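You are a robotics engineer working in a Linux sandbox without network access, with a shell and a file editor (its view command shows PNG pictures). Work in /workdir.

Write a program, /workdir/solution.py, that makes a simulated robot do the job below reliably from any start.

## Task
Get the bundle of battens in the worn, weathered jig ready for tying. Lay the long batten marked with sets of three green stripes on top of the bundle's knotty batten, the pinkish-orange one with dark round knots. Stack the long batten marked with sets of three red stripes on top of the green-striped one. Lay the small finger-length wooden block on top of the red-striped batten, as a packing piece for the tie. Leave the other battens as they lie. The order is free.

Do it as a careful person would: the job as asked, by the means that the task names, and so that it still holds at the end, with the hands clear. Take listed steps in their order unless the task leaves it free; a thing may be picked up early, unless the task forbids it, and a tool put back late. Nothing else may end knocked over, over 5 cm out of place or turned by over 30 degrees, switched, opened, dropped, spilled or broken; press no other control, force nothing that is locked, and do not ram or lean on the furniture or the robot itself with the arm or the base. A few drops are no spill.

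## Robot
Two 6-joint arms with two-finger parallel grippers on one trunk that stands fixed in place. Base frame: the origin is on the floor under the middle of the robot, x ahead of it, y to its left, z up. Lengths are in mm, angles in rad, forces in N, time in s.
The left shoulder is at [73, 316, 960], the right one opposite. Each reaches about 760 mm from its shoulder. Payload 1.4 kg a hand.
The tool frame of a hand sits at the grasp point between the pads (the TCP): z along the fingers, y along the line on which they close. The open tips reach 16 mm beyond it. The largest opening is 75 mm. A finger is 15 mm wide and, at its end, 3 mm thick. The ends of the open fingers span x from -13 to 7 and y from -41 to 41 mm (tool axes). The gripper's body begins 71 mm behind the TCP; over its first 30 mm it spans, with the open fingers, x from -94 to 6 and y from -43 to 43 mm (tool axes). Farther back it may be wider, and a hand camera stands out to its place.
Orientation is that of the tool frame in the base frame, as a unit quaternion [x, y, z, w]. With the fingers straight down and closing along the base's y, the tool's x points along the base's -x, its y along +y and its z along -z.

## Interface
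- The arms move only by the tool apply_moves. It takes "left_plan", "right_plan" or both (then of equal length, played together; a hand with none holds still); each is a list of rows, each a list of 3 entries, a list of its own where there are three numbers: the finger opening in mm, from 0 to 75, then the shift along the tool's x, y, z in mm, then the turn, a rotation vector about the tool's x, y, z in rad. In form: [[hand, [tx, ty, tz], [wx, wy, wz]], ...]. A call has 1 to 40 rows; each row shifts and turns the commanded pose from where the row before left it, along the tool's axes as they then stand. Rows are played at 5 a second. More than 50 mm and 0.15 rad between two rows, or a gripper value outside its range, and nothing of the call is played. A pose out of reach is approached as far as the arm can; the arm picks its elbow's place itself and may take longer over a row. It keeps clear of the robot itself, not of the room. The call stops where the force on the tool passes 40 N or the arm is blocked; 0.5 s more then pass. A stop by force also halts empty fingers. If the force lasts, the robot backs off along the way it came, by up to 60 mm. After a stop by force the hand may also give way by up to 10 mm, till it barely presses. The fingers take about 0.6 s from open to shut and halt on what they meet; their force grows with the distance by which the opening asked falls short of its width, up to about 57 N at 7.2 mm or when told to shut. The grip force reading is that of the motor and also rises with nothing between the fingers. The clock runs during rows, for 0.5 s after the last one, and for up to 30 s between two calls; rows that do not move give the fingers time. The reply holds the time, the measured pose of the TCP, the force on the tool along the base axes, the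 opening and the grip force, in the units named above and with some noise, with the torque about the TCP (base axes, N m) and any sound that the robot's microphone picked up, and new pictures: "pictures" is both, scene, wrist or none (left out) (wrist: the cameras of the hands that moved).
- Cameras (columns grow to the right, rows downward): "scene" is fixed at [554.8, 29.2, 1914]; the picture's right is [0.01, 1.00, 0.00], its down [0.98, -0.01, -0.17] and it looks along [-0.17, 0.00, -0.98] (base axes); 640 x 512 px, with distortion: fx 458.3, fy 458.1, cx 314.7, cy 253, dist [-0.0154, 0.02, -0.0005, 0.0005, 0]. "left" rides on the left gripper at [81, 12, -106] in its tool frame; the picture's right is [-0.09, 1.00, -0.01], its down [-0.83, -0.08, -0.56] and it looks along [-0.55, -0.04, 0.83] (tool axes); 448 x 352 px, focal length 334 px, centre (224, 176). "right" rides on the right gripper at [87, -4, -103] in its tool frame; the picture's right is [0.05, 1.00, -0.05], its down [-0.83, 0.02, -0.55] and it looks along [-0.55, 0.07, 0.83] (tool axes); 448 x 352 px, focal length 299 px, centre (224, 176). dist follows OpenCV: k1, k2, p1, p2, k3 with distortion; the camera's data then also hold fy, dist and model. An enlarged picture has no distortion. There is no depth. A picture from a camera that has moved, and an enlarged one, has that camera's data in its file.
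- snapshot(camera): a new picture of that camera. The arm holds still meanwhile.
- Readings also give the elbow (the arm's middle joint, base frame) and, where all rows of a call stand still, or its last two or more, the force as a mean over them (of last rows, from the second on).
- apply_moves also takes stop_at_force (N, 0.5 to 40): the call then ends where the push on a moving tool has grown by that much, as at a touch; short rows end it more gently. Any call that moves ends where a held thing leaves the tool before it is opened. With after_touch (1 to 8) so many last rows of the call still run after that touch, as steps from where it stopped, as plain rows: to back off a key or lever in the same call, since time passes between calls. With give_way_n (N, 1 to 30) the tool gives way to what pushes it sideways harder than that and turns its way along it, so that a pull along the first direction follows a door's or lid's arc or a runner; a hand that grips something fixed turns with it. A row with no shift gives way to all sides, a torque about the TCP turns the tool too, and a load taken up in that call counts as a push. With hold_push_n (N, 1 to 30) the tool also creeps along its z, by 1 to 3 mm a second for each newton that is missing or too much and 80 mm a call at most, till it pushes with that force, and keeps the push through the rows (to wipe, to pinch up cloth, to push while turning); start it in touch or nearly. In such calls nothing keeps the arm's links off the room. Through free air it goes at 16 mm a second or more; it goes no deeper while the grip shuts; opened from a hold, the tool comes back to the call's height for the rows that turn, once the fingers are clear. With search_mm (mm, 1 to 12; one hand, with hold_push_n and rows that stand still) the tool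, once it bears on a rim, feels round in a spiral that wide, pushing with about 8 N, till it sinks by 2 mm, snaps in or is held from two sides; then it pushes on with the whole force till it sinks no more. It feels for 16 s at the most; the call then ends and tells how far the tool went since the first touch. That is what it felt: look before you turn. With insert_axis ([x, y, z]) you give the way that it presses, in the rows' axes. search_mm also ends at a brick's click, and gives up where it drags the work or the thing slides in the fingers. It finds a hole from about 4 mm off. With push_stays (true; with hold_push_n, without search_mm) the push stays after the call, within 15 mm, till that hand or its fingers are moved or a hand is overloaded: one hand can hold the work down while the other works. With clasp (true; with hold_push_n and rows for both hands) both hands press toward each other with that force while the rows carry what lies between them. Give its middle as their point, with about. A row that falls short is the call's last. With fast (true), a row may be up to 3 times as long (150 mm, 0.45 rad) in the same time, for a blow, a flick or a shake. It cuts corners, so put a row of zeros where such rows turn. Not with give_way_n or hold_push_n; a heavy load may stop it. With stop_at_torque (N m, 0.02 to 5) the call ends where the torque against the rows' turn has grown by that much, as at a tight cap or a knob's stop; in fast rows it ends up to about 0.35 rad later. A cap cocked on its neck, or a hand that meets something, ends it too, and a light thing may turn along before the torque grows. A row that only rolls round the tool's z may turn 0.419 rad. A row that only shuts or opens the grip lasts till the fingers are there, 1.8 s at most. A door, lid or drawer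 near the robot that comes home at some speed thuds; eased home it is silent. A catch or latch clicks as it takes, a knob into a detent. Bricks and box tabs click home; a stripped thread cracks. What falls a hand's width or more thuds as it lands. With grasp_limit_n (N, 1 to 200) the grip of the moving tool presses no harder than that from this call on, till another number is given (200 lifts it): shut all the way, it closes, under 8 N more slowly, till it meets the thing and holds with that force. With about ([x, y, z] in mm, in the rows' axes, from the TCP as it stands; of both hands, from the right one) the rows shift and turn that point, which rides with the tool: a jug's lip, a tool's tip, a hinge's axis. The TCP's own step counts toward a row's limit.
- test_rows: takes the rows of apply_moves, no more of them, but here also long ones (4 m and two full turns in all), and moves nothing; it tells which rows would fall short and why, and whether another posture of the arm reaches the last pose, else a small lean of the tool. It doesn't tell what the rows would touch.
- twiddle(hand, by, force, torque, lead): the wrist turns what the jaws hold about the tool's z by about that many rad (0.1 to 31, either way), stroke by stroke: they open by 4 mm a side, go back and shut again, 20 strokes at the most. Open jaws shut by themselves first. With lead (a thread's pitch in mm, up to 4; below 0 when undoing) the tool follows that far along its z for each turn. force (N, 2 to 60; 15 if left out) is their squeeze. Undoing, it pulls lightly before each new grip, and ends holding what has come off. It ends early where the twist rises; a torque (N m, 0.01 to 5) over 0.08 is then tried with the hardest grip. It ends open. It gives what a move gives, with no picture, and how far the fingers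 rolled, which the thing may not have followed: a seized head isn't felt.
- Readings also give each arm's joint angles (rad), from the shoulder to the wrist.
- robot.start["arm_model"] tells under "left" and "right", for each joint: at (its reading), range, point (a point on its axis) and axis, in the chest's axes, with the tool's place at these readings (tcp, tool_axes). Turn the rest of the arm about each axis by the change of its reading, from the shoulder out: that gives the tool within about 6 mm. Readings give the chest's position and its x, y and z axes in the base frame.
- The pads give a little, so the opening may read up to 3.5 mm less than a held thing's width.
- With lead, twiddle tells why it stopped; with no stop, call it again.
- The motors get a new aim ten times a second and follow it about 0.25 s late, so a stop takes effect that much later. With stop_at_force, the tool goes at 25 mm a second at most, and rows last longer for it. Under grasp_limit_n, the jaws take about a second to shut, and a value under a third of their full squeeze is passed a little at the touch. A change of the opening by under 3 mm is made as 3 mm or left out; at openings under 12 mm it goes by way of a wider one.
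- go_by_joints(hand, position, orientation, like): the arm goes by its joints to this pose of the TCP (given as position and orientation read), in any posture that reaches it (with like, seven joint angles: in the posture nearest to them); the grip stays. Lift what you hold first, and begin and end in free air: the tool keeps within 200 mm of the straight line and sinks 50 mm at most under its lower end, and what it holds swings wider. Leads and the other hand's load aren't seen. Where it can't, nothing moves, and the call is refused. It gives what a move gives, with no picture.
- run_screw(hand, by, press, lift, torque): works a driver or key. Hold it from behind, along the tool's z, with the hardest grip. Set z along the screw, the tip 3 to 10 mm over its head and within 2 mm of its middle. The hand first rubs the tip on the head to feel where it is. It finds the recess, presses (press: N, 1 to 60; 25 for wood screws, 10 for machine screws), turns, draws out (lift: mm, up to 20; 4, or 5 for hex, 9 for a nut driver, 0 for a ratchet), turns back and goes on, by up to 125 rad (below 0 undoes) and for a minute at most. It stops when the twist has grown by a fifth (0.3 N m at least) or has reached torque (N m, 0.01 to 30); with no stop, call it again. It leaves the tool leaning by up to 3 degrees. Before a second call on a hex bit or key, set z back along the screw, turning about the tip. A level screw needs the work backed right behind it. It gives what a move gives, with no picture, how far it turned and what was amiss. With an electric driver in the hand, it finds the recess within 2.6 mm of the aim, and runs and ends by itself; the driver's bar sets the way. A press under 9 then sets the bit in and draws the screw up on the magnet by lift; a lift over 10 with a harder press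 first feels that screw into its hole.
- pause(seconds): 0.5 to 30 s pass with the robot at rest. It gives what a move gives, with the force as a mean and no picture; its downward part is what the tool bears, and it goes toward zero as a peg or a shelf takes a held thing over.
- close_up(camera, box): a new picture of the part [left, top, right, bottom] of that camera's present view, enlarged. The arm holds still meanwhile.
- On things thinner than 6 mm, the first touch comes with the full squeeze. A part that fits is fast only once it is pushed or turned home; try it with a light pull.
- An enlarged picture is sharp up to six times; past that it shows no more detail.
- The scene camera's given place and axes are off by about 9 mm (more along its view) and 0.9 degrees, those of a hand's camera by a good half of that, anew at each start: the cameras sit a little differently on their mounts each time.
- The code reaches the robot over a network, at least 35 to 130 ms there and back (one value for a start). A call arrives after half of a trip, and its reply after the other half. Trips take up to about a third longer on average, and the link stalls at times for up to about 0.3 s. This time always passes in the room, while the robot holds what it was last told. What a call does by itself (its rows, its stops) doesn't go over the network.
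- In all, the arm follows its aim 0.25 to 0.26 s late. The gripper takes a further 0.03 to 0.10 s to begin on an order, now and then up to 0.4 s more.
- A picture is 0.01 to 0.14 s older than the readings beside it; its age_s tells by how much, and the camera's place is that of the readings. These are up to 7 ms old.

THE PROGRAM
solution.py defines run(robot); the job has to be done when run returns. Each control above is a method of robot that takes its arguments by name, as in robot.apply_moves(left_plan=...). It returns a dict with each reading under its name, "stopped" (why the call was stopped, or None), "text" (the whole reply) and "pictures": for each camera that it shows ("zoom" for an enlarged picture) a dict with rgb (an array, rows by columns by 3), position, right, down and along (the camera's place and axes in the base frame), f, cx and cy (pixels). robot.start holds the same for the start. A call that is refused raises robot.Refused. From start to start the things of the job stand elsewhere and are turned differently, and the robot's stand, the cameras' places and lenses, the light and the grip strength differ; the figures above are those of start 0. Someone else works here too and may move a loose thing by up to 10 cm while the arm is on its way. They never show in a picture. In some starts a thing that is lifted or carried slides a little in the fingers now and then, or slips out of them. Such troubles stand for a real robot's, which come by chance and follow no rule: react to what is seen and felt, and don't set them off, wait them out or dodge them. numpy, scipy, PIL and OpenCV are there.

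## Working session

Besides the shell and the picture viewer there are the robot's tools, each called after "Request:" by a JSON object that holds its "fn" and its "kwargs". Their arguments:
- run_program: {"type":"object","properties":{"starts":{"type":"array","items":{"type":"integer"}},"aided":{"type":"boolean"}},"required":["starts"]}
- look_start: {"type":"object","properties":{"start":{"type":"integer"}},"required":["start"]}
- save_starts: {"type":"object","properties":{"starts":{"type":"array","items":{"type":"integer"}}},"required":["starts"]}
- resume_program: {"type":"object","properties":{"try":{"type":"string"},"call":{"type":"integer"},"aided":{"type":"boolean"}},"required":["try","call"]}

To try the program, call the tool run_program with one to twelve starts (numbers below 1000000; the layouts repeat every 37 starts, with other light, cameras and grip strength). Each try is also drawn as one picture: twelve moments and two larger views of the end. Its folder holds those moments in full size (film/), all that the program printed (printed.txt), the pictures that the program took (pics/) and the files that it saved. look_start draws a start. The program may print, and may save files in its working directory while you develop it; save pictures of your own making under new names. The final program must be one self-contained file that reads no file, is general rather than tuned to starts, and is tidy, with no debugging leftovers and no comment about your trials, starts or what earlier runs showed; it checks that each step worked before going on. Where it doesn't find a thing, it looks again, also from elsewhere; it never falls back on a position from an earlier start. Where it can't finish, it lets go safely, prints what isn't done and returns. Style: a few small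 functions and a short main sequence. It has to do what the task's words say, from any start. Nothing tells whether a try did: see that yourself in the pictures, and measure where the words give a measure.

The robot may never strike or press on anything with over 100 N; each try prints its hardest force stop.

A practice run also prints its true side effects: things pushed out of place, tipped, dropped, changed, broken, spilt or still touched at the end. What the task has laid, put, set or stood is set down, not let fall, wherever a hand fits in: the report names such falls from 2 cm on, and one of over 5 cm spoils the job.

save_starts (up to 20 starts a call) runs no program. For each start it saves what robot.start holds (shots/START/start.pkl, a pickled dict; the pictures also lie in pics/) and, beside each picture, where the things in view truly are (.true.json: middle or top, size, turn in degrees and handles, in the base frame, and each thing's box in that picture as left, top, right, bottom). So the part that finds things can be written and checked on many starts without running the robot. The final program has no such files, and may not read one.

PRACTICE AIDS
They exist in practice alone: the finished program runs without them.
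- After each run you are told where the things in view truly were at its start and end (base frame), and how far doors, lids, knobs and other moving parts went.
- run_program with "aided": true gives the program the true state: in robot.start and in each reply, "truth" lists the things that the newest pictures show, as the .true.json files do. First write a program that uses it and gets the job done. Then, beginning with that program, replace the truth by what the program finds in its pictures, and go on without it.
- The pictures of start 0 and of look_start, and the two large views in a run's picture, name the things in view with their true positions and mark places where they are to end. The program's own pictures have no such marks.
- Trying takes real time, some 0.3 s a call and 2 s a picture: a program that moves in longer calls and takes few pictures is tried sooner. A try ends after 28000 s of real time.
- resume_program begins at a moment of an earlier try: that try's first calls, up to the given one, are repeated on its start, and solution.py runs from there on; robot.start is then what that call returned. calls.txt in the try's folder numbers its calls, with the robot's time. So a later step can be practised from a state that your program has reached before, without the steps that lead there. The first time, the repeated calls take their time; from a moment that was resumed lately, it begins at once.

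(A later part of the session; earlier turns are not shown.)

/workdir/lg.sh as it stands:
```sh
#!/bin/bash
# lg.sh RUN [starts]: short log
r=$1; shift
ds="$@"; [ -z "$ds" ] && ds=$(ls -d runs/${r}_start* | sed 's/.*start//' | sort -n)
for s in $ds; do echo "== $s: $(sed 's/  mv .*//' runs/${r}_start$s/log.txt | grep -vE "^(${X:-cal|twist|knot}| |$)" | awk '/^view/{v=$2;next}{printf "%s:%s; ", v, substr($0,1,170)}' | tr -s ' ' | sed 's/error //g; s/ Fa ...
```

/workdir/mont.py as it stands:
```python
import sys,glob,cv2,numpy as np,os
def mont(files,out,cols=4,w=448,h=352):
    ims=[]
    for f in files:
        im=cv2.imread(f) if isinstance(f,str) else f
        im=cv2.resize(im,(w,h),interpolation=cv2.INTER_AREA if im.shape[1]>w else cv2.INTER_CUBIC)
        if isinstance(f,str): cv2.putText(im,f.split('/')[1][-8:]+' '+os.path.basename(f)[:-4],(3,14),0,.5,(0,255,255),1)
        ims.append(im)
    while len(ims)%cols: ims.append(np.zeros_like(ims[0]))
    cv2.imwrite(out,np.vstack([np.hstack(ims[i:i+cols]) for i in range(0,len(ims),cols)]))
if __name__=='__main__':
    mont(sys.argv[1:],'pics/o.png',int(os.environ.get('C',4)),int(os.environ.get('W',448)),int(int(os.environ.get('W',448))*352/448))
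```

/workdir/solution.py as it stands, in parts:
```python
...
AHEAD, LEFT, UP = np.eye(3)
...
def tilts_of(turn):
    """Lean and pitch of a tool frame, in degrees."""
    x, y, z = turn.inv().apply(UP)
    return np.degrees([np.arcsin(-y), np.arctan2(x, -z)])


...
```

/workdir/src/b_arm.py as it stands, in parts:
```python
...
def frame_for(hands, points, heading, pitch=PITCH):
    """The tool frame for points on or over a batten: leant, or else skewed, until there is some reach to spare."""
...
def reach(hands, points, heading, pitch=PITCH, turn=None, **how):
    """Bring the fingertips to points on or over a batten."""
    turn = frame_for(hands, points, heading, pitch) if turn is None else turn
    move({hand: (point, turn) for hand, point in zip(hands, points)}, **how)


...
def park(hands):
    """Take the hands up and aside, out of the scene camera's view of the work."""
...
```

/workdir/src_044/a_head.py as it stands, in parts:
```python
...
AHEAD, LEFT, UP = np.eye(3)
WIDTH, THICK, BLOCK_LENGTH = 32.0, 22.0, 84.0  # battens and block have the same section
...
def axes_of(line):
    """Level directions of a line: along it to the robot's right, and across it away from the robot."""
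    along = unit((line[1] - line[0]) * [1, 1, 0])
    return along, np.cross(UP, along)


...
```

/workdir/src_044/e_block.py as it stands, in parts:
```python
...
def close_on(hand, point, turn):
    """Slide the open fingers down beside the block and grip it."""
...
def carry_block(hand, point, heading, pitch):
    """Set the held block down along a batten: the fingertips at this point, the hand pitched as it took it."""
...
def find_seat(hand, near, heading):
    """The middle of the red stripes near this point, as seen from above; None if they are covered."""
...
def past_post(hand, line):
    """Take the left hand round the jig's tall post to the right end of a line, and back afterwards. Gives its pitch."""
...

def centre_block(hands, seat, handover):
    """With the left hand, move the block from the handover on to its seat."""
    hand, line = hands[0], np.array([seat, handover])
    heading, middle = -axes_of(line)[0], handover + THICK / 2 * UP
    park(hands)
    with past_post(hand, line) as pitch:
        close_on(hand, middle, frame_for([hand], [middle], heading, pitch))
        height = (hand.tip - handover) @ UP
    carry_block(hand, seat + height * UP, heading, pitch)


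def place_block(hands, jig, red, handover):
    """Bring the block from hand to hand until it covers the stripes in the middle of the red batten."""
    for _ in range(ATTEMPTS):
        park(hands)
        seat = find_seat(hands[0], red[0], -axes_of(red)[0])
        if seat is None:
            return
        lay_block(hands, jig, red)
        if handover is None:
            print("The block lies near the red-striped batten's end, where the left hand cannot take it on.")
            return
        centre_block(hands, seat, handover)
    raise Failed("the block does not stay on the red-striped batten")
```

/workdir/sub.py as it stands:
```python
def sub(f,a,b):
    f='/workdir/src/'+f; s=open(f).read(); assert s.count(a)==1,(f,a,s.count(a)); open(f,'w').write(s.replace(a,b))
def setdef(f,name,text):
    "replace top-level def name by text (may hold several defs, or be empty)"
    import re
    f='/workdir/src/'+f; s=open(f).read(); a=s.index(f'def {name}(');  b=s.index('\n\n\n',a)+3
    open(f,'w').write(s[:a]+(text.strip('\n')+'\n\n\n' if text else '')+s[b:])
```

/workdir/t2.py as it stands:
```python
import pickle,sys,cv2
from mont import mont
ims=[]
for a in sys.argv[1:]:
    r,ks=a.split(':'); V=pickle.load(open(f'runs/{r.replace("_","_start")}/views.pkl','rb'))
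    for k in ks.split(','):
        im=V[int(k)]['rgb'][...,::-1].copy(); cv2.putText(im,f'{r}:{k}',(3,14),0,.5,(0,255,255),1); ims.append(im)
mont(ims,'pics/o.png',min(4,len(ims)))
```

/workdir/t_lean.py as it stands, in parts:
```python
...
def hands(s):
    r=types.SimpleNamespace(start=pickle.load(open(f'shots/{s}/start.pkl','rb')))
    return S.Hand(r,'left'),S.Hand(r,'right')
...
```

Request:
{"fn": "run_program", "kwargs": {"starts": [296,297,298,300,302,303,304,305,306,307,308,309]}}

```text
start 296: the program ran to its end; ended at 375 s after 238 calls; force stops 0; side effects: none; picture: runs/044_start296/film.png
truly, at the start (base frame, mm): green-marked batten middle [553.0, 357.0, 884.0], turned -96.0 degrees; knotty batten middle [484.0, 351.0, 862.0], turned -97.0 degrees; red-marked batten middle [612.0, 342.0, 840.0], turned -96.0 degrees; short batten end middle [561.0, -351.0, 780.0], turned 26.0 degrees; wooden batten middle [484.0, 355.0, 840.0], turned -97.0 degrees; wooden batten middle [517.0, 351.0, 862.0], turned -97.0 degrees; wooden batten middle [516.0, 348.0, 840.0], turned -97.0 degrees; wooden batten middle [551.0, 359.0, 862.0], turned -97.0 degrees; wooden batten middle [549.0, 340.0, 840.0], turned -97.0 degrees
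truly, at the end (base frame, mm): green-marked batten middle [489.0, 364.0, 884.0], turned -97.0 degrees; knotty batten middle [484.0, 351.0, 862.0], turned -97.0 degrees; red-marked batten middle [487.0, 364.0, 906.0], turned -97.0 degrees; short batten end middle [488.0, 364.0, 928.0], turned 94.0 degrees; wooden batten middle [484.0, 355.0, 840.0], turned -97.0 degrees; wooden batten middle [517.0, 351.0, 862.0], turned -97.0 degrees; wooden batten middle [516.0, 348.0, 840.0], turned -97.0 degrees; wooden batten middle [550.0, 359.0, 862.0], turned -97.0 degrees

start 297: the program ran to its end; ended at 366 s after 244 calls; force stops 0; side effects: none; picture: runs/044_start297/film.png
truly, at the start (base frame, mm): green-marked batten middle [417.0, 445.0, 894.0], turned -84.0 degrees; knotty batten middle [350.0, 426.0, 872.0], turned -85.0 degrees; red-marked batten middle [477.0, 442.0, 850.0], turned -84.0 degrees; short batten end middle [563.0, -429.0, 790.0], turned 34.0 degrees; wooden batten middle [382.0, 432.0, 872.0], turned -85.0 degrees; wooden batten middle [349.0, 430.0, 850.0], turned -85.0 degrees; wooden batten middle [382.0, 429.0, 850.0], turned -85.0 degrees; wooden batten middle [414.0, 446.0, 872.0], turned -85.0 degrees; wooden batten middle [415.0, 428.0, 850.0], turned -85.0 degrees
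truly, at the end (base frame, mm): green-marked batten middle [349.0, 438.0, 894.0], turned -85.0 degrees; knotty batten middle [350.0, 426.0, 872.0], turned -85.0 degrees; red-marked batten middle [348.0, 439.0, 916.0], turned -85.0 degrees; short batten end middle [347.0, 445.0, 938.0], turned 101.0 degrees; wooden batten middle [349.0, 430.0, 850.0], turned -85.0 degrees; wooden batten middle [382.0, 432.0, 872.0], turned -85.0 degrees; wooden batten middle [382.0, 429.0, 850.0], turned -85.0 degrees; wooden batten middle [413.0, 446.0, 872.0], turned -85.0 degrees; wooden batten middle [415.0, 428.0, 850.0], turned -85.0 degrees

start 298: the program ran to its end; ended at 337 s after 224 calls; force stops 0; side effects: none; picture: runs/044_start298/film.png
truly, at the start (base frame, mm): green-marked batten middle [540.0, 398.0, 881.0], turned -91.0 degrees; knotty batten middle [471.0, 386.0, 859.0], turned -92.0 degrees; red-marked batten middle [600.0, 388.0, 837.0], turned -91.0 degrees; short batten end middle [546.0, -314.0, 777.0], turned 98.0 degrees; wooden batten middle [471.0, 390.0, 837.0], turned -92.0 degrees; wooden batten middle [504.0, 389.0, 859.0], turned -92.0 degrees; wooden batten middle [504.0, 386.0, 837.0], turned -92.0 degrees; wooden batten middle [537.0, 400.0, 859.0], turned -92.0 degrees; wooden batten middle [537.0, 381.0, 837.0], turned -92.0 degrees
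truly, at the end (base frame, mm): green-marked batten middle [470.0, 396.0, 881.0], turned -92.0 degrees; knotty batten middle [471.0, 386.0, 859.0], turned -92.0 degrees; red-marked batten middle [470.0, 394.0, 903.0], turned -92.0 degrees; short batten end middle [471.0, 398.0, 925.0], turned -87.0 degrees; wooden batten middle [471.0, 390.0, 837.0], turned -92.0 degrees; wooden batten middle [504.0, 389.0, 859.0], turned -92.0 degrees; wooden batten middle [504.0, 386.0, 837.0], turned -92.0 degrees; wooden batten middle [537.0, 400.0, 859.0], turned -92.0 degrees; wooden batten middle [537.0, 381.0, 837.0], turned -92.0 degrees

start 300: the program ran to its end; ended at 307 s after 210 calls; force stops 0; side effects: none; picture: runs/044_start300/film.png
truly, at the start (base frame, mm): green-marked batten middle [511.0, 414.0, 885.0], turned -92.0 degrees; knotty batten middle [442.0, 403.0, 863.0], turned -92.0 degrees; red-marked batten middle [570.0, 404.0, 841.0], turned -92.0 degrees; short batten end middle [506.0, -468.0, 781.0], turned -27.0 degrees; wooden batten middle [442.0, 407.0, 841.0], turned -92.0 degrees; wooden batten middle [475.0, 406.0, 863.0], turned -92.0 degrees; wooden batten middle [474.0, 402.0, 841.0], turned -92.0 degrees; wooden batten middle [508.0, 416.0, 863.0], turned -92.0 degrees; wooden batten middle [507.0, 397.0, 841.0], turned -92.0 degrees
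truly, at the end (base frame, mm): green-marked batten middle [441.0, 417.0, 885.0], turned -92.0 degrees; knotty batten middle [442.0, 403.0, 863.0], turned -92.0 degrees; red-marked batten middle [439.0, 415.0, 907.0], turned -92.0 degrees; short batten end middle [439.0, 420.0, 929.0], turned 99.0 degrees; wooden batten middle [442.0, 407.0, 841.0], turned -92.0 degrees; wooden batten middle [475.0, 406.0, 863.0], turned -92.0 degrees; wooden batten middle [474.0, 402.0, 841.0], turned -92.0 degrees; wooden batten middle [508.0, 416.0, 863.0], turned -92.0 degrees; wooden batten middle [507.0, 397.0, 841.0], turned -92.0 degrees

start 302: the program ran to its end; ended at 369 s after 238 calls; force stops 0; side effects: none; picture: runs/044_start302/film.png
truly, at the start (base frame, mm): green-marked batten middle [531.0, 343.0, 893.0], turned -96.0 degrees; knotty batten middle [462.0, 338.0, 871.0], turned -97.0 degrees; red-marked batten middle [590.0, 328.0, 849.0], turned -96.0 degrees; short batten end middle [417.0, -297.0, 789.0], turned 78.0 degrees; wooden batten middle [462.0, 342.0, 849.0], turned -97.0 degrees; wooden batten middle [495.0, 338.0, 871.0], turned -97.0 degrees; wooden batten middle [494.0, 334.0, 849.0], turned -97.0 degrees; wooden batten middle [529.0, 345.0, 871.0], turned -97.0 degrees; wooden batten middle [527.0, 327.0, 849.0], turned -97.0 degrees
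truly, at the end (base frame, mm): green-marked batten middle [464.0, 352.0, 893.0], turned -97.0 degrees; knotty batten middle [462.0, 338.0, 871.0], turned -97.0 degrees; red-marked batten middle [462.0, 350.0, 915.0], turned -97.0 degrees; short batten end middle [462.0, 358.0, 937.0], turned 89.0 degrees; wooden batten middle [462.0, 342.0, 849.0], turned -97.0 degrees; wooden batten middle [495.0, 338.0, 871.0], turned -97.0 degrees; wooden batten middle [494.0, 334.0, 849.0], turned -97.0 degrees; wooden batten middle [529.0, 345.0, 871.0], turned -97.0 degrees; wooden batten middle [527.0, 327.0, 849.0], turned -97.0 degrees

start 303: the program ran to its end; ended at 345 s after 222 calls; force stops 0; side effects: none; picture: runs/044_start303/film.png
truly, at the start (base frame, mm): green-marked batten middle [491.0, 482.0, 891.0], turned -87.0 degrees; knotty batten middle [423.0, 465.0, 869.0], turned -87.0 degrees; red-marked batten middle [551.0, 477.0, 847.0], turned -87.0 degrees; short batten end middle [516.0, -461.0, 787.0], turned 141.0 degrees; wooden batten middle [423.0, 469.0, 847.0], turned -87.0 degrees; wooden batten middle [456.0, 471.0, 869.0], turned -87.0 degrees; wooden batten middle [488.0, 484.0, 869.0], turned -87.0 degrees; wooden batten middle [489.0, 465.0, 847.0], turned -87.0 degrees
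truly, at the end (base frame, mm): green-marked batten middle [425.0, 481.0, 891.0], turned -87.0 degrees; knotty batten middle [423.0, 465.0, 869.0], turned -87.0 degrees; red-marked batten middle [426.0, 477.0, 913.0], turned -88.0 degrees; short batten end middle [425.0, 482.0, 935.0], turned -80.0 degrees; wooden batten middle [423.0, 469.0, 847.0], turned -87.0 degrees; wooden batten middle [455.0, 471.0, 869.0], turned -87.0 degrees; wooden batten middle [456.0, 467.0, 847.0], turned -87.0 degrees; wooden batten middle [487.0, 484.0, 869.0], turned -87.0 degrees; wooden batten middle [489.0, 465.0, 847.0], turned -87.0 degrees

start 304: the program ran to its end; ended at 348 s after 230 calls; force stops 0; side effects: none; picture: runs/044_start304/film.png
truly, at the start (base frame, mm): green-marked batten middle [564.0, 407.0, 875.0], turned -95.0 degrees; knotty batten middle [494.0, 401.0, 853.0], turned -96.0 degrees; red-marked batten middle [623.0, 393.0, 831.0], turned -95.0 degrees; short batten end middle [464.0, -318.0, 771.0], turned -178.0 degrees; wooden batten middle [495.0, 405.0, 831.0], turned -96.0 degrees; wooden batten middle [527.0, 401.0, 853.0], turned -96.0 degrees; wooden batten middle [527.0, 398.0, 831.0], turned -96.0 degrees; wooden batten middle [561.0, 409.0, 853.0], turned -96.0 degrees; wooden batten middle [559.0, 391.0, 831.0], turned -96.0 degrees
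truly, at the end (base frame, mm): green-marked batten middle [499.0, 418.0, 875.0], turned -96.0 degrees; knotty batten middle [494.0, 401.0, 853.0], turned -96.0 degrees; red-marked batten middle [500.0, 418.0, 897.0], turned -96.0 degrees; short batten end middle [501.0, 420.0, 919.0], turned -83.0 degrees; wooden batten middle [495.0, 405.0, 831.0], turned -96.0 degrees; wooden batten middle [527.0, 401.0, 853.0], turned -96.0 degrees; wooden batten middle [527.0, 398.0, 831.0], turned -96.0 degrees; wooden batten middle [561.0, 409.0, 853.0], turned -96.0 degrees; wooden batten middle [559.0, 391.0, 831.0], turned -96.0 degrees

start 305: the program ran to its end; ended at 319 s after 215 calls; force stops 0; side effects: none; picture: runs/044_start305/film.png
truly, at the start (base frame, mm): green-marked batten middle [484.0, 441.0, 889.0], turned -91.0 degrees; knotty batten middle [416.0, 429.0, 867.0], turned -91.0 degrees; red-marked batten middle [544.0, 431.0, 845.0], turned -91.0 degrees; short batten end middle [382.0, -361.0, 785.0], turned 76.0 degrees; wooden batten middle [416.0, 433.0, 845.0], turned -91.0 degrees; wooden batten middle [449.0, 432.0, 867.0], turned -91.0 degrees; wooden batten middle [448.0, 428.0, 845.0], turned -91.0 degrees; wooden batten middle [481.0, 442.0, 867.0], turned -91.0 degrees; wooden batten middle [481.0, 424.0, 845.0], turned -91.0 degrees
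truly, at the end (base frame, mm): green-marked batten middle [416.0, 440.0, 889.0], turned -92.0 degrees; knotty batten middle [416.0, 429.0, 867.0], turned -91.0 degrees; red-marked batten middle [416.0, 439.0, 911.0], turned -92.0 degrees; short batten end middle [415.0, 442.0, 933.0], turned 95.0 degrees; wooden batten middle [416.0, 433.0, 845.0], turned -91.0 degrees; wooden batten middle [449.0, 432.0, 867.0], turned -91.0 degrees; wooden batten middle [448.0, 428.0, 845.0], turned -91.0 degrees; wooden batten middle [481.0, 442.0, 867.0], turned -91.0 degrees; wooden batten middle [481.0, 424.0, 845.0], turned -91.0 degrees

start 306: the program ran to its end; ended at 361 s after 227 calls; force stops 0; side effects: none; picture: runs/044_start306/film.png
truly, at the start (base frame, mm): green-marked batten middle [491.0, 452.0, 890.0], turned -85.0 degrees; knotty batten middle [424.0, 433.0, 868.0], turned -86.0 degrees; red-marked batten middle [552.0, 448.0, 846.0], turned -85.0 degrees; short batten end middle [502.0, -524.0, 786.0], turned 48.0 degrees; wooden batten middle [424.0, 437.0, 846.0], turned -86.0 degrees; wooden batten middle [457.0, 439.0, 868.0], turned -86.0 degrees; wooden batten middle [488.0, 453.0, 868.0], turned -86.0 degrees; wooden batten middle [490.0, 435.0, 846.0], turned -86.0 degrees
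truly, at the end (base frame, mm): green-marked batten middle [424.0, 449.0, 890.0], turned -86.0 degrees; knotty batten middle [424.0, 433.0, 868.0], turned -86.0 degrees; red-marked batten middle [424.0, 446.0, 912.0], turned -86.0 degrees; short batten end middle [421.0, 450.0, 934.0], turned -84.0 degrees; wooden batten middle [424.0, 437.0, 846.0], turned -86.0 degrees; wooden batten middle [457.0, 439.0, 868.0], turned -86.0 degrees; wooden batten middle [488.0, 453.0, 868.0], turned -86.0 degrees; wooden batten middle [490.0, 435.0, 846.0], turned -86.0 degrees

start 307: the program ran to its end; ended at 317 s after 215 calls; force stops 0; side effects: none; picture: runs/044_start307/film.png
truly, at the start (base frame, mm): green-marked batten middle [497.0, 421.0, 887.0], turned -92.0 degrees; knotty batten middle [428.0, 410.0, 865.0], turned -92.0 degrees; red-marked batten middle [644.0, 375.0, 843.0], turned -93.0 degrees; short batten end middle [376.0, -390.0, 783.0], turned -30.0 degrees; wooden batten middle [428.0, 414.0, 843.0], turned -92.0 degrees; wooden batten middle [461.0, 412.0, 865.0], turned -92.0 degrees; wooden batten middle [461.0, 409.0, 843.0], turned -92.0 degrees; wooden batten middle [494.0, 422.0, 865.0], turned -92.0 degrees; wooden batten middle [494.0, 404.0, 843.0], turned -92.0 degrees
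truly, at the end (base frame, mm): green-marked batten middle [430.0, 421.0, 887.0], turned -92.0 degrees; knotty batten middle [428.0, 410.0, 865.0], turned -92.0 degrees; red-marked batten middle [429.0, 420.0, 909.0], turned -92.0 degrees; short batten end middle [427.0, 425.0, 931.0], turned 96.0 degrees; wooden batten middle [428.0, 414.0, 843.0], turned -92.0 degrees; wooden batten middle [461.0, 412.0, 865.0], turned -92.0 degrees; wooden batten middle [461.0, 409.0, 843.0], turned -92.0 degrees; wooden batten middle [494.0, 422.0, 865.0], turned -92.0 degrees; wooden batten middle [494.0, 404.0, 843.0], turned -92.0 degrees

start 308: the program ran to its end; ended at 330 s after 222 calls; force stops 0; side effects: none; picture: runs/044_start308/film.png
truly, at the start (base frame, mm): green-marked batten middle [528.0, 367.0, 875.0], turned -95.0 degrees; knotty batten middle [459.0, 360.0, 853.0], turned -96.0 degrees; red-marked batten middle [587.0, 352.0, 831.0], turned -95.0 degrees; short batten end middle [443.0, -379.0, 771.0], turned -5.0 degrees; wooden batten middle [459.0, 364.0, 831.0], turned -96.0 degrees; wooden batten middle [492.0, 360.0, 853.0], turned -96.0 degrees; wooden batten middle [491.0, 357.0, 831.0], turned -96.0 degrees; wooden batten middle [525.0, 368.0, 853.0], turned -96.0 degrees; wooden batten middle [524.0, 350.0, 831.0], turned -96.0 degrees
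truly, at the end (base frame, mm): green-marked batten middle [461.0, 375.0, 875.0], turned -96.0 degrees; knotty batten middle [459.0, 360.0, 853.0], turned -96.0 degrees; red-marked batten middle [461.0, 372.0, 897.0], turned -96.0 degrees; short batten end middle [459.0, 381.0, 919.0], turned 94.0 degrees; wooden batten middle [459.0, 364.0, 831.0], turned -96.0 degrees; wooden batten middle [492.0, 360.0, 853.0], turned -96.0 degrees; wooden batten middle [491.0, 357.0, 831.0], turned -96.0 degrees; wooden batten middle [525.0, 368.0, 853.0], turned -96.0 degrees; wooden batten middle [524.0, 350.0, 831.0], turned -96.0 degrees

start 309: the program ran to its end; ended at 329 s after 221 calls; force stops 0; side effects: none; picture: runs/044_start309/film.png
truly, at the start (base frame, mm): green-marked batten middle [468.0, 378.0, 877.0], turned -90.0 degrees; knotty batten middle [399.0, 365.0, 855.0], turned -91.0 degrees; red-marked batten middle [557.0, 475.0, 833.0], turned -92.0 degrees; short batten end middle [383.0, -469.0, 773.0], turned -93.0 degrees; wooden batten middle [399.0, 369.0, 833.0], turned -91.0 degrees; wooden batten middle [432.0, 369.0, 855.0], turned -91.0 degrees; wooden batten middle [465.0, 379.0, 855.0], turned -91.0 degrees; wooden batten middle [465.0, 361.0, 833.0], turned -91.0 degrees
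truly, at the end (base frame, mm): green-marked batten middle [400.0, 377.0, 877.0], turned -91.0 degrees; knotty batten middle [399.0, 365.0, 855.0], turned -91.0 degrees; red-marked batten middle [399.0, 373.0, 899.0], turned -91.0 degrees; short batten end middle [398.0, 371.0, 921.0], turned 91.0 degrees; wooden batten middle [399.0, 369.0, 833.0], turned -91.0 degrees; wooden batten middle [432.0, 368.0, 855.0], turned -91.0 degrees; wooden batten middle [432.0, 365.0, 833.0], turned -91.0 degrees; wooden batten middle [465.0, 379.0, 855.0], turned -91.0 degrees; wooden batten middle [465.0, 361.0, 833.0], turned -91.0 degrees
```

```bash
cd /workdir && X='cal|knot|gap|twist|way75 \[ ?-?0\. +-?0\.|way58|seat right|relook|resync' N=900 ./lg.sh 044
```

```text
== 296: 37:green [65.9 72.6] [-0.3 -0.1]; 39:green [-3.5 -3. ] [-0.1 1.3]; 41:green [ 1.2 -1. ] [0.1 1.2]; 49:red [125.7 133.1] [-66.2 -68.1]; 51:red [-0.6 -2. ] [-1.1 -1.2]; 52:seat left [-7.4 1.4 12.1]; 53:seat left [-1.2 -5. 1.7]; 56:block [ 30. 155.2] 122.0 80; 
== 297: 37:green [65.5 71.8] [-0. 0.3]; 39:green [-1.5 -4.5] [0.5 0.3]; 41:green [-1.8 -2.2] [0.4 0.2]; 47:red [128.3 133.5] [-66.9 -66.8]; 49:red [-2. -3.] [-0.2 -0.2]; 51:red [-0.5 -2.5] [-0.5 -0.3]; 52:seat left [-3.1 0.3 6.3]; 53:seat left [-0.4 -6.1 -0.6]; 56:block [209.6 134.6] 120.0 80; 
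== 298: 37:green [65.8 74.3] [0.5 0.1]; 39:green [-2.5 -2.9] [-0.4 0.5]; 45:red [129.9 137.3] [-66.5 -66.9]; 47:red [-1. 0.5] [-0.2 -0.2]; 48:seat left [-21.8 -5.9 12.2]; 49:seat left [-0.4 -4. -0.7]; 52:block [43.6 93.8] 14.0 79; 
== 300: 37:green [66.5 72.2] [ 0.1 -0.2]; 39:green [-2.5 -2.5] [0.7 0.1]; 45:red [129.9 134.1] [-66.6 -66.4]; 47:red [-1.4 -1.5] [-0.9 -0.6]; 48:seat left [ -4.2 -13.3 6.1]; 49:seat left [-0.9 -5.4 1.1]; 52:block [207.9 103.8] 63.0 76; 
== 302: 37:green [67.5 73.6] [ 0.7 -0.7]; 39:green [-1. -2.] [0.5 0.5]; 45:red [128. 135.6] [-65.6 -67.9]; 47:red [-0.5 -0.6] [-0.3 -1.1]; 48:seat left [ 8. -2.5 0.7]; 49:seat left [-0.1 -9.3 -2.3]; 53:block [-16.6 34.2] 173.0 75; 53:way75 [126. -1.] 1.2 15 25 [-11. 31. 10.] hlp [-175. 10. 36.] low 36.0; 54:pinched 31.3; 57:block [100.7 31.8] 4.0 78; 
== 303: 37:green [66.1 71.8] [ 0. -0.7]; 39:green [1. 0.] [-0.8 0.6]; 45:red [126. 130.4] [-64.9 -67.7]; 47:red [ 1. -2.5] [-0.2 -0.6]; 48:seat left [13.4 0.8 5. ]; 49:seat left [ 1.5 -8.1 -2.8]; 52:block [267.8 59. ] 48.0 79; 
== 304: 37:green [65.3 71.5] [-0.2 0.1]; 39:green [-1.5 -3.4] [-0.3 1.1]; 41:green [1.2 0.8] [-0. 1.3]; 47:red [126.8 130.7] [-65.4 -68. ]; 49:red [ 1.5 -0. ] [-0.4 -0.7]; 50:seat left [ 0.1 -6.4 3. ]; 51:seat left [-0.7 -6.7 -3.3]; 55:block [62.7 46.8] 97.0 80; 
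== 305: 37:green [64.6 71.3] [-0.5 0.2]; 39:green [-1. -2.5] [0.4 0.6]; 45:red [126.7 133.2] [-66.8 -67.2]; 47:red [-0.5 -2.5] [ 0. -0.3]; 48:seat left [7.9 7.5 5.1]; 49:seat left [-0.1 -3.5 -0.3]; 52:block [135.8 -15.8] 168.0 80; 
== 306: 37:green [65. 72.7] [0. 0.]; 39:green [-1. -1.4] [-0.4 0.7]; 45:red [129. 133.] [-65.2 -67.3]; 47:red [-0. -0.5] [-0. -0.5]; 48:seat left [19. 6. 1.1]; 49:seat left [ 1.2 -7.4 0. ]; 52:block [301.8 25.3] 135.0 81; 
== 307: 37:green [65.4 72.9] [ 0.5 -0.9]; 39:green [-1.4 -0. ] [-0.7 -1. ]; 45:red [219. 208.1] [-63.7 -63.3]; 47:red [0.1 1. ] [-0.7 -0.8]; 48:seat left [ 9. 6.2 -3.8]; 49:seat left [-0.8 -9.3 -0.4]; 52:block [152.6 -19.8] 61.0 82; 53:block [152.3 -19.6] 61.0 82; 
== 308: 37:green [65.2 72. ] [-0.1 -0.8]; 39:green [-0.5 -0. ] [ 0. -0.4]; 45:red [126.9 132. ] [-65.9 -66.8]; 47:red [-0. -0.5] [ 0.4 -0.6]; 48:seat left [16.8 5.1 -5.9]; 49:seat left [ 0.2 -8.4 1.1]; 52:block [81. 66.] 90.0 80; 
== 309: 37:green [65.3 72.4] [-0.3 -0.1]; 39:green [-1. -2.5] [ 0.1 -0.2]; 45:red [157.7 149.5] [-64.9 -63.8]; 47:red [-1.5 -2. ] [-0.7 -0.6]; 48:seat left [-13.1 -2.2 11.3]; 49:seat left [-2.1 -7.9 -5.5]; 52:block [178.3 -14.9] 178.0 80; 
```

```bash
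cd /workdir && cat > t.py <<'EOF'
import pickle,numpy as np
from solution import *
for s in (296,297,298,300,302,303,304,305,306,307,308,309):
    V=pickle.load(open(f'runs/044_start{s}/views.pkl','rb'))
    o=[]
    for v in V[-3:]:
        R=Rotation.from_quat(v['turn']); y=R.apply(LEFT); o.append((v['side'][0],round(np.degrees(np.arctan2(y[1],y[0]))),tilts_of(R).round().tolist()))
    print(s,len(V),o)
EOF
python t.py; tail -32 runs/044_start304/log.txt | cut -c1-150 | head -22; grep twist runs/044_start304/log.txt; n=$(python -c "import pickle;print(len(pickle.load(open('runs/044_start304/views.pkl','rb'))))"); python t2.py 044_304:$((n-5)),$((n-3)),$((n-2)),$((n-1))
```

```text
296 66 [('l', 4, [-6.0, -35.0]), ('l', -1, [-10.0, -14.0]), ('l', -1, [-15.0, -14.0])]
297 66 [('l', 10, [0.0, -24.0]), ('l', 17, [-2.0, -15.0]), ('l', 22, [-7.0, -15.0])]
298 62 [('l', 3, [-6.0, -32.0]), ('l', 0, [-9.0, -15.0]), ('l', 5, [-13.0, -15.0])]
300 62 [('l', 9, [-2.0, -29.0]), ('l', 10, [-7.0, -14.0]), ('l', 10, [-12.0, -15.0])]
302 67 [('l', -1, [-8.0, -35.0]), ('l', -8, [-10.0, -15.0]), ('l', -2, [-15.0, -15.0])]
303 62 [('l', 8, [-6.0, -19.0]), ('l', 13, [-12.0, -15.0]), ('l', 13, [-19.0, -15.0])]
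304 65 [('l', 5, [-6.0, -29.0]), ('l', 5, [-10.0, -15.0]), ('l', 5, [-16.0, -16.0])]
305 62 [('l', 4, [-4.0, -24.0]), ('l', 11, [-8.0, -15.0]), ('l', 15, [-13.0, -15.0])]
306 62 [('l', 4, [-6.0, -23.0]), ('l', 8, [-10.0, -14.0]), ('l', 14, [-14.0, -15.0])]
307 63 [('l', 5, [-0.0, -27.0]), ('l', 5, [-6.0, -15.0]), ('l', 9, [-11.0, -15.0])]
308 62 [('l', 0, [-6.0, -35.0]), ('l', -1, [-8.0, -15.0]), ('l', 4, [-11.0, -15.0])]
309 62 [('l', 5, [2.0, -35.0]), ('l', 6, [-1.0, -15.0]), ('l', 11, [-5.0, -15.0])]
  mv past_post<__enter__<centre_block | l [495. 413. 950.] e[-3.9  2.  -0.8] r[0.5 0.1 0. ] t[0. 0. 0.] ln10 g0.0
  mv past_post<__enter__<centre_block | l [539. 287. 950.] e[-2.4  1.4 -0.4] r[-0.  -0.4 -0.4] t[0. 0. 0.] ln12 g0.0
  mv past_post<__enter__<centre_block | l [492. -81. 960.] e[-4.1  1.4  3.4] r[-0.7 -0.  -0.5] t[0. 0. 0.] ln18 g0.0
  mv past_post<__enter__<centre_block | l [ 428. -113.  960.] e[-3.1  2.9  2.3] r[-0.4 -0.2 -0.1] t[0. 0. 0.] ln10 g0.0
  mv close_on<centre_block<place_block | l [427. -99. 952.] e[-5.  -0.1  4.7] r[-0.5 -0.3 -0.2] t[0. 0. 0.] ln6 g58.0
  mv shift<settle<close_on | l [427. -99. 952.] e[-2.9  0.4  0. ] r[-0.2 -0.1 -0.2] t[ 3.  0. -3.] ln6 g58.0
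  mv shift<settle<close_on | l [427. -99. 952.] e[-0.2 -0.9 -1.9] r[ 0.2  0.3 -0.1] t[ 6. -0. -3.] ln6 g58.0
  mv close_on<centre_block<place_block | l [ 428. -113.  926.] e[ 1.8  1.7 -0.7] r[ 0.   0.4 -0.2] t[ 6. -0. -3.] ln6 g58.0
view 61 left
  mv shift<grip<close_on | l [ 428. -113.  926.] e[ 1.5  1.7 -0.4] r[-0.1  0.4 -0. ] t[ 6. -0. -3.] ln6 g31.6
gap 31.6
  mv past_post<__exit__<centre_block | l [ 428. -113.  960.] e[ -3.7   2.  -11.8] r[ 0.6  1.4 -0.3] t[0. 0. 0.] ln10 g31.6
  mv past_post<__exit__<centre_block | l [492. -81. 960.] e[-7.   1.2 -9.9] r[ 0.7  1.6 -0.2] t[0. 0. 0.] ln18 g31.6
  mv past_post<__exit__<centre_block | l [539. 287. 950.] e[-3.4  1.8 -0.4] r[ 0.6 -0.1 -0.1] t[0. 0. 0.] ln12 g31.6
  mv past_post<__exit__<centre_block | l [495. 413. 950.] e[-1.8 -2.4 -9.2] r[-0.3  1.3 -0.4] t[0. 0. 0.] ln10 g31.6
  mv reach<carry_block<centre_block | l [495. 413. 936.] e[-1.1 -0.8  1.4] r[-0.1 -0.1 -0.4] t[0. 0. 0.] ln8 g31.6
  mv reach<carry_block<centre_block | l [495. 413. 923.] e[-1.7 -0.1 -0.1] r[-0.3  0.1 -0.6] t[0. 0. 0.] ln6 g31.6
  mv shift<settle<carry_block | l [495. 413. 923.] e[-0.3  0.4  0.1] r[ 0.  -0.  -0.2] t[1. 0. 0.] ln6 g31.6
view 62 left
  mv shift<set_down<carry_block | l [495. 413. 916.] e[1.  1.8 5.5] r[ 0.3 -0.7  0.1] t[1. 0. 0.] ln6 g31.6
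  mv shift<set_down<carry_block | l [495. 413. 916.] e[0.6 0.4 4.4] r[ 0.1 -0.5 -0.1] t[1. 0. 0.] ln6 g45.5
  mv reach<carry_block<centre_block | l [490. 433. 955.] e[-0.5  0.3 -9.9] r[-0.2  1.2 -0.6] t[0. 0. 0.] ln12 g45.5
twist [ 2.2 -2.3  0.8  3.6 -0.9 -6.1] 2.4 0.9
twist lean [-0.7  0.2 -0.7]
twist lean [-0.5  0.5 -0.5]
twist lean [-0.9  0.9 -0.9]
```

View /workdir/pics/o.png

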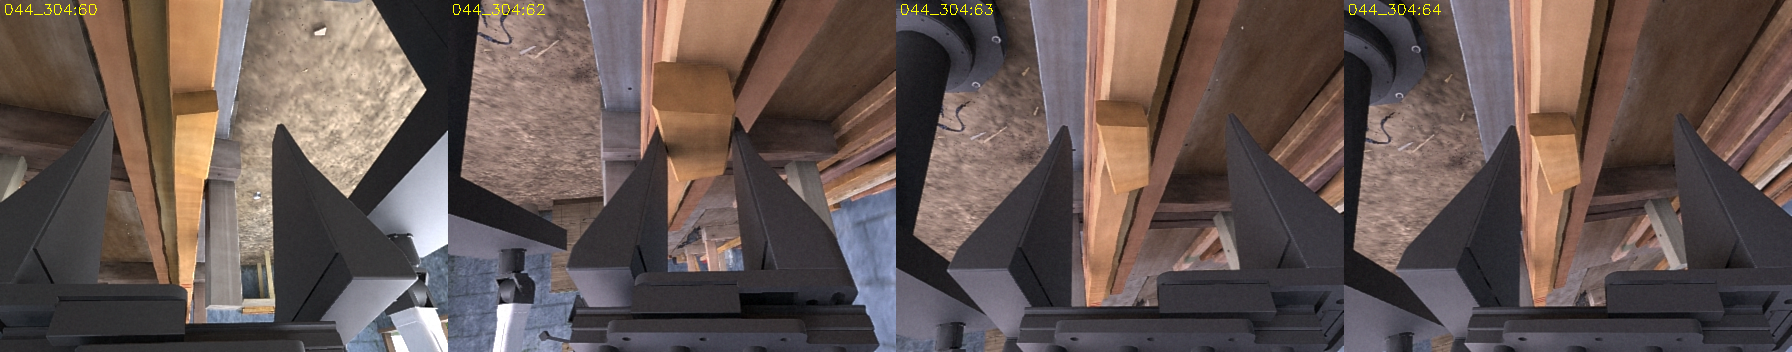

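```bash
cd /workdir && cat > ed.py <<'EOF'
from sub import *
setdef('e_block.py','centre_block','''
def centre_block(hands, seat, handover):
    """With the left hand, move the block from the handover on to its seat, turning round so as to lay it square."""
    hand, line, middle = hands[0], np.array([seat, handover]), handover + THICK / 2 * UP
    along, across = axes_of(line)
    park(hands)
    with past_post(hand, line) as pitch:
        close_on(hand, middle, frame_for([hand], [middle], -along, pitch))
        height = (hand.tip - handover) @ UP
    for heading in (-across, along):
        reach([hand], [hand.goal[0]], heading, pitch, speed=25)
    carry_block(hand, seat + height * UP, along, pitch)
''')
sub('e_block.py','find_seat(hands[0], red[0], -axes_of(red)[0])','find_seat(hands[0], red[0], axes_of(red)[0])')
EOF
python ed.py; ./build.sh
```

```text
994 solution.py
```

Request:
{"fn": "run_program", "kwargs": {"starts": [311,312,313,315,316,317,318,319,320,321,322,323]}}

```text
start 311: the program ran to its end; ended at 334 s after 220 calls; force stops 0; side effects: none; picture: runs/045_start311/film.png
truly, at the start (base frame, mm): green-marked batten middle [531.0, 411.0, 889.0], turned -95.0 degrees; knotty batten middle [462.0, 405.0, 867.0], turned -96.0 degrees; red-marked batten middle [630.0, 350.0, 845.0], turned -96.0 degrees; short batten end middle [377.0, -547.0, 785.0], turned -37.0 degrees; wooden batten middle [462.0, 408.0, 845.0], turned -96.0 degrees; wooden batten middle [495.0, 405.0, 867.0], turned -96.0 degrees; wooden batten middle [495.0, 401.0, 845.0], turned -96.0 degrees; wooden batten middle [529.0, 413.0, 867.0], turned -96.0 degrees; wooden batten middle [527.0, 394.0, 845.0], turned -96.0 degrees
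truly, at the end (base frame, mm): green-marked batten middle [461.0, 421.0, 889.0], turned -96.0 degrees; knotty batten middle [462.0, 405.0, 867.0], turned -96.0 degrees; red-marked batten middle [464.0, 419.0, 911.0], turned -96.0 degrees; short batten end middle [466.0, 429.0, 933.0], turned -94.0 degrees; wooden batten middle [462.0, 408.0, 845.0], turned -96.0 degrees; wooden batten middle [495.0, 405.0, 867.0], turned -96.0 degrees; wooden batten middle [495.0, 401.0, 845.0], turned -96.0 degrees; wooden batten middle [529.0, 413.0, 867.0], turned -96.0 degrees; wooden batten middle [527.0, 394.0, 845.0], turned -96.0 degrees

start 312: the simulator could not run this start; take another

start 313: the program ran to its end; ended at 328 s after 214 calls; force stops 0; side effects: none; picture: runs/045_start313/film.png
truly, at the start (base frame, mm): green-marked batten middle [518.0, 443.0, 887.0], turned -92.0 degrees; knotty batten middle [449.0, 433.0, 865.0], turned -93.0 degrees; red-marked batten middle [578.0, 432.0, 843.0], turned -92.0 degrees; short batten end middle [511.0, -320.0, 783.0], turned 91.0 degrees; wooden batten middle [449.0, 437.0, 843.0], turned -93.0 degrees; wooden batten middle [482.0, 435.0, 865.0], turned -93.0 degrees; wooden batten middle [482.0, 432.0, 843.0], turned -93.0 degrees; wooden batten middle [515.0, 445.0, 865.0], turned -93.0 degrees; wooden batten middle [514.0, 426.0, 843.0], turned -93.0 degrees
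truly, at the end (base frame, mm): green-marked batten middle [451.0, 445.0, 887.0], turned -93.0 degrees; knotty batten middle [449.0, 433.0, 865.0], turned -93.0 degrees; red-marked batten middle [451.0, 444.0, 909.0], turned -93.0 degrees; short batten end middle [449.0, 463.0, 931.0], turned -93.0 degrees; wooden batten middle [449.0, 437.0, 843.0], turned -93.0 degrees; wooden batten middle [482.0, 435.0, 865.0], turned -93.0 degrees; wooden batten middle [482.0, 432.0, 843.0], turned -93.0 degrees; wooden batten middle [515.0, 445.0, 865.0], turned -93.0 degrees; wooden batten middle [514.0, 426.0, 843.0], turned -93.0 degrees

start 315: the program ran to its end; ended at 320 s after 216 calls; force stops 0; side effects: none; picture: runs/045_start315/film.png
truly, at the start (base frame, mm): green-marked batten middle [429.0, 463.0, 885.0], turned -83.0 degrees; knotty batten middle [363.0, 442.0, 863.0], turned -84.0 degrees; red-marked batten middle [490.0, 461.0, 841.0], turned -83.0 degrees; short batten end middle [471.0, -318.0, 781.0], turned -3.0 degrees; wooden batten middle [362.0, 446.0, 841.0], turned -84.0 degrees; wooden batten middle [395.0, 449.0, 863.0], turned -84.0 degrees; wooden batten middle [395.0, 446.0, 841.0], turned -84.0 degrees; wooden batten middle [426.0, 464.0, 863.0], turned -84.0 degrees; wooden batten middle [428.0, 446.0, 841.0], turned -84.0 degrees
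truly, at the end (base frame, mm): green-marked batten middle [362.0, 451.0, 885.0], turned -84.0 degrees; knotty batten middle [363.0, 442.0, 863.0], turned -84.0 degrees; red-marked batten middle [362.0, 448.0, 907.0], turned -84.0 degrees; short batten end middle [359.0, 462.0, 929.0], turned -86.0 degrees; wooden batten middle [362.0, 446.0, 841.0], turned -84.0 degrees; wooden batten middle [395.0, 449.0, 863.0], turned -84.0 degrees; wooden batten middle [395.0, 446.0, 841.0], turned -84.0 degrees; wooden batten middle [426.0, 464.0, 863.0], turned -84.0 degrees; wooden batten middle [428.0, 446.0, 841.0], turned -84.0 degrees

start 316: the program ran to its end; ended at 365 s after 246 calls; force stops 0; side effects: none; picture: runs/045_start316/film.png
truly, at the start (base frame, mm): green-marked batten middle [476.0, 456.0, 893.0], turned -86.0 degrees; knotty batten middle [409.0, 439.0, 871.0], turned -87.0 degrees; red-marked batten middle [537.0, 451.0, 849.0], turned -86.0 degrees; short batten end middle [473.0, -396.0, 789.0], turned 70.0 degrees; wooden batten middle [408.0, 443.0, 849.0], turned -87.0 degrees; wooden batten middle [441.0, 444.0, 871.0], turned -87.0 degrees; wooden batten middle [441.0, 441.0, 849.0], turned -87.0 degrees; wooden batten middle [473.0, 457.0, 871.0], turned -87.0 degrees; wooden batten middle [474.0, 439.0, 849.0], turned -87.0 degrees
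truly, at the end (base frame, mm): green-marked batten middle [411.0, 453.0, 893.0], turned -87.0 degrees; knotty batten middle [409.0, 439.0, 871.0], turned -87.0 degrees; red-marked batten middle [411.0, 452.0, 915.0], turned -87.0 degrees; short batten end middle [408.0, 470.0, 937.0], turned 93.0 degrees; wooden batten middle [408.0, 443.0, 849.0], turned -87.0 degrees; wooden batten middle [441.0, 444.0, 871.0], turned -87.0 degrees; wooden batten middle [441.0, 441.0, 849.0], turned -87.0 degrees; wooden batten middle [472.0, 457.0, 871.0], turned -87.0 degrees; wooden batten middle [474.0, 439.0, 849.0], turned -87.0 degrees

start 317: the simulator could not run this start; take another

start 318: the program ran to its end; ended at 378 s after 242 calls; force stops 0; side effects: none; picture: runs/045_start318/film.png
truly, at the start (base frame, mm): green-marked batten middle [550.0, 382.0, 883.0], turned -91.0 degrees; knotty batten middle [482.0, 370.0, 861.0], turned -92.0 degrees; red-marked batten middle [622.0, 292.0, 839.0], turned -91.0 degrees; short batten end middle [427.0, -240.0, 779.0], turned 96.0 degrees; wooden batten middle [482.0, 374.0, 839.0], turned -92.0 degrees; wooden batten middle [515.0, 373.0, 861.0], turned -92.0 degrees; wooden batten middle [515.0, 369.0, 839.0], turned -92.0 degrees; wooden batten middle [548.0, 383.0, 861.0], turned -92.0 degrees; wooden batten middle [547.0, 365.0, 839.0], turned -92.0 degrees
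truly, at the end (base frame, mm): green-marked batten middle [482.0, 385.0, 883.0], turned -92.0 degrees; knotty batten middle [482.0, 370.0, 861.0], turned -92.0 degrees; red-marked batten middle [481.0, 384.0, 905.0], turned -91.0 degrees; short batten end middle [480.0, 396.0, 927.0], turned -92.0 degrees; wooden batten middle [482.0, 374.0, 839.0], turned -92.0 degrees; wooden batten middle [515.0, 373.0, 861.0], turned -92.0 degrees; wooden batten middle [515.0, 369.0, 839.0], turned -92.0 degrees; wooden batten middle [548.0, 383.0, 861.0], turned -92.0 degrees

start 319: the program ran to its end; ended at 324 s after 220 calls; force stops 0; side effects: none; picture: runs/045_start319/film.png
truly, at the start (base frame, mm): green-marked batten middle [476.0, 403.0, 894.0], turned -90.0 degrees; knotty batten middle [408.0, 389.0, 872.0], turned -90.0 degrees; red-marked batten middle [536.0, 395.0, 850.0], turned -90.0 degrees; short batten end middle [640.0, -491.0, 790.0], turned -167.0 degrees; wooden batten middle [408.0, 393.0, 850.0], turned -90.0 degrees; wooden batten middle [440.0, 393.0, 872.0], turned -90.0 degrees; wooden batten middle [441.0, 390.0, 850.0], turned -90.0 degrees; wooden batten middle [473.0, 404.0, 872.0], turned -90.0 degrees; wooden batten middle [473.0, 386.0, 850.0], turned -90.0 degrees
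truly, at the end (base frame, mm): green-marked batten middle [409.0, 402.0, 894.0], turned -90.0 degrees; knotty batten middle [408.0, 389.0, 872.0], turned -90.0 degrees; red-marked batten middle [407.0, 399.0, 916.0], turned -90.0 degrees; short batten end middle [406.0, 420.0, 938.0], turned 89.0 degrees; wooden batten middle [408.0, 393.0, 850.0], turned -90.0 degrees; wooden batten middle [441.0, 393.0, 872.0], turned -90.0 degrees; wooden batten middle [441.0, 390.0, 850.0], turned -90.0 degrees; wooden batten middle [473.0, 404.0, 872.0], turned -90.0 degrees; wooden batten middle [473.0, 386.0, 850.0], turned -90.0 degrees

start 320: the program ran to its end; ended at 328 s after 216 calls; force stops 0; side effects: none; picture: runs/045_start320/film.png
truly, at the start (base frame, mm): green-marked batten middle [482.0, 394.0, 884.0], turned -93.0 degrees; knotty batten middle [413.0, 385.0, 862.0], turned -94.0 degrees; red-marked batten middle [541.0, 382.0, 840.0], turned -93.0 degrees; short batten end middle [361.0, -654.0, 780.0], turned 123.0 degrees; wooden batten middle [413.0, 389.0, 840.0], turned -94.0 degrees; wooden batten middle [446.0, 387.0, 862.0], turned -94.0 degrees; wooden batten middle [446.0, 383.0, 840.0], turned -94.0 degrees; wooden batten middle [479.0, 396.0, 862.0], turned -94.0 degrees; wooden batten middle [478.0, 377.0, 840.0], turned -94.0 degrees
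truly, at the end (base frame, mm): green-marked batten middle [412.0, 398.0, 884.0], turned -94.0 degrees; knotty batten middle [413.0, 385.0, 862.0], turned -94.0 degrees; red-marked batten middle [412.0, 396.0, 906.0], turned -94.0 degrees; short batten end middle [410.0, 408.0, 928.0], turned 86.0 degrees; wooden batten middle [413.0, 389.0, 840.0], turned -94.0 degrees; wooden batten middle [446.0, 387.0, 862.0], turned -94.0 degrees; wooden batten middle [446.0, 383.0, 840.0], turned -94.0 degrees; wooden batten middle [479.0, 396.0, 862.0], turned -94.0 degrees; wooden batten middle [478.0, 377.0, 840.0], turned -94.0 degrees

start 321: the program ran to its end; ended at 333 s after 218 calls; force stops 0; side effects: none; picture: runs/045_start321/film.png
truly, at the start (base frame, mm): green-marked batten middle [490.0, 360.0, 891.0], turned -96.0 degrees; knotty batten middle [420.0, 354.0, 869.0], turned -96.0 degrees; red-marked batten middle [549.0, 346.0, 847.0], turned -96.0 degrees; short batten end middle [332.0, -556.0, 787.0], turned 29.0 degrees; wooden batten middle [421.0, 358.0, 847.0], turned -96.0 degrees; wooden batten middle [453.0, 354.0, 869.0], turned -96.0 degrees; wooden batten middle [453.0, 351.0, 847.0], turned -96.0 degrees; wooden batten middle [487.0, 362.0, 869.0], turned -96.0 degrees; wooden batten middle [485.0, 343.0, 847.0], turned -96.0 degrees
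truly, at the end (base frame, mm): green-marked batten middle [421.0, 367.0, 891.0], turned -96.0 degrees; knotty batten middle [420.0, 354.0, 869.0], turned -96.0 degrees; red-marked batten middle [419.0, 364.0, 913.0], turned -96.0 degrees; short batten end middle [419.0, 382.0, 935.0], turned 87.0 degrees; wooden batten middle [421.0, 358.0, 847.0], turned -96.0 degrees; wooden batten middle [453.0, 354.0, 869.0], turned -96.0 degrees; wooden batten middle [453.0, 351.0, 847.0], turned -96.0 degrees; wooden batten middle [487.0, 362.0, 869.0], turned -96.0 degrees; wooden batten middle [485.0, 343.0, 847.0], turned -96.0 degrees

start 322: the program ran to its end; ended at 122 s after 92 calls; force stops 0; side effects: none; picture: runs/045_start322/film.png
truly, at the start (base frame, mm): green-marked batten middle [711.0, 298.0, 881.0], turned -128.0 degrees; knotty batten middle [649.0, 330.0, 859.0], turned -129.0 degrees; red-marked batten middle [752.0, 254.0, 837.0], turned -128.0 degrees; short batten end middle [379.0, -367.0, 777.0], turned -35.0 degrees; wooden batten middle [651.0, 333.0, 837.0], turned -129.0 degrees; wooden batten middle [677.0, 312.0, 859.0], turned -129.0 degrees; wooden batten middle [675.0, 309.0, 837.0], turned -129.0 degrees; wooden batten middle [698.0, 286.0, 837.0], turned -129.0 degrees; wooden batten middle [709.0, 301.0, 859.0], turned -129.0 degrees
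truly, at the end (base frame, mm): green-marked batten middle [711.0, 298.0, 881.0], turned -128.0 degrees; knotty batten middle [649.0, 330.0, 859.0], turned -129.0 degrees; red-marked batten middle [752.0, 254.0, 837.0], turned -128.0 degrees; short batten end middle [379.0, -367.0, 777.0], turned -35.0 degrees

start 323: the program ran to its end; ended at 547 s after 399 calls; force stops 1, the hardest at 40 N; side effects: none; picture: runs/045_start323/film.png
truly, at the start (base frame, mm): green-marked batten middle [488.0, 441.0, 893.0], turned -91.0 degrees; knotty batten middle [419.0, 429.0, 871.0], turned -91.0 degrees; red-marked batten middle [537.0, 456.0, 849.0], turned -91.0 degrees; short batten end middle [489.0, -494.0, 789.0], turned -14.0 degrees; wooden batten middle [419.0, 433.0, 849.0], turned -91.0 degrees; wooden batten middle [452.0, 432.0, 871.0], turned -91.0 degrees; wooden batten middle [452.0, 429.0, 849.0], turned -91.0 degrees; wooden batten middle [485.0, 443.0, 871.0], turned -91.0 degrees; wooden batten middle [485.0, 424.0, 849.0], turned -91.0 degrees
truly, at the end (base frame, mm): green-marked batten middle [433.0, 446.0, 893.0], turned -89.0 degrees; knotty batten middle [420.0, 429.0, 871.0], turned -91.0 degrees; red-marked batten middle [537.0, 456.0, 849.0], turned -91.0 degrees; short batten end middle [489.0, -494.0, 789.0], turned -14.0 degrees; wooden batten middle [420.0, 433.0, 849.0], turned -91.0 degrees; wooden batten middle [452.0, 432.0, 871.0], turned -91.0 degrees; wooden batten middle [452.0, 429.0, 849.0], turned -91.0 degrees; wooden batten middle [485.0, 443.0, 871.0], turned -91.0 degrees; wooden batten middle [485.0, 424.0, 849.0], turned -91.0 degrees
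```

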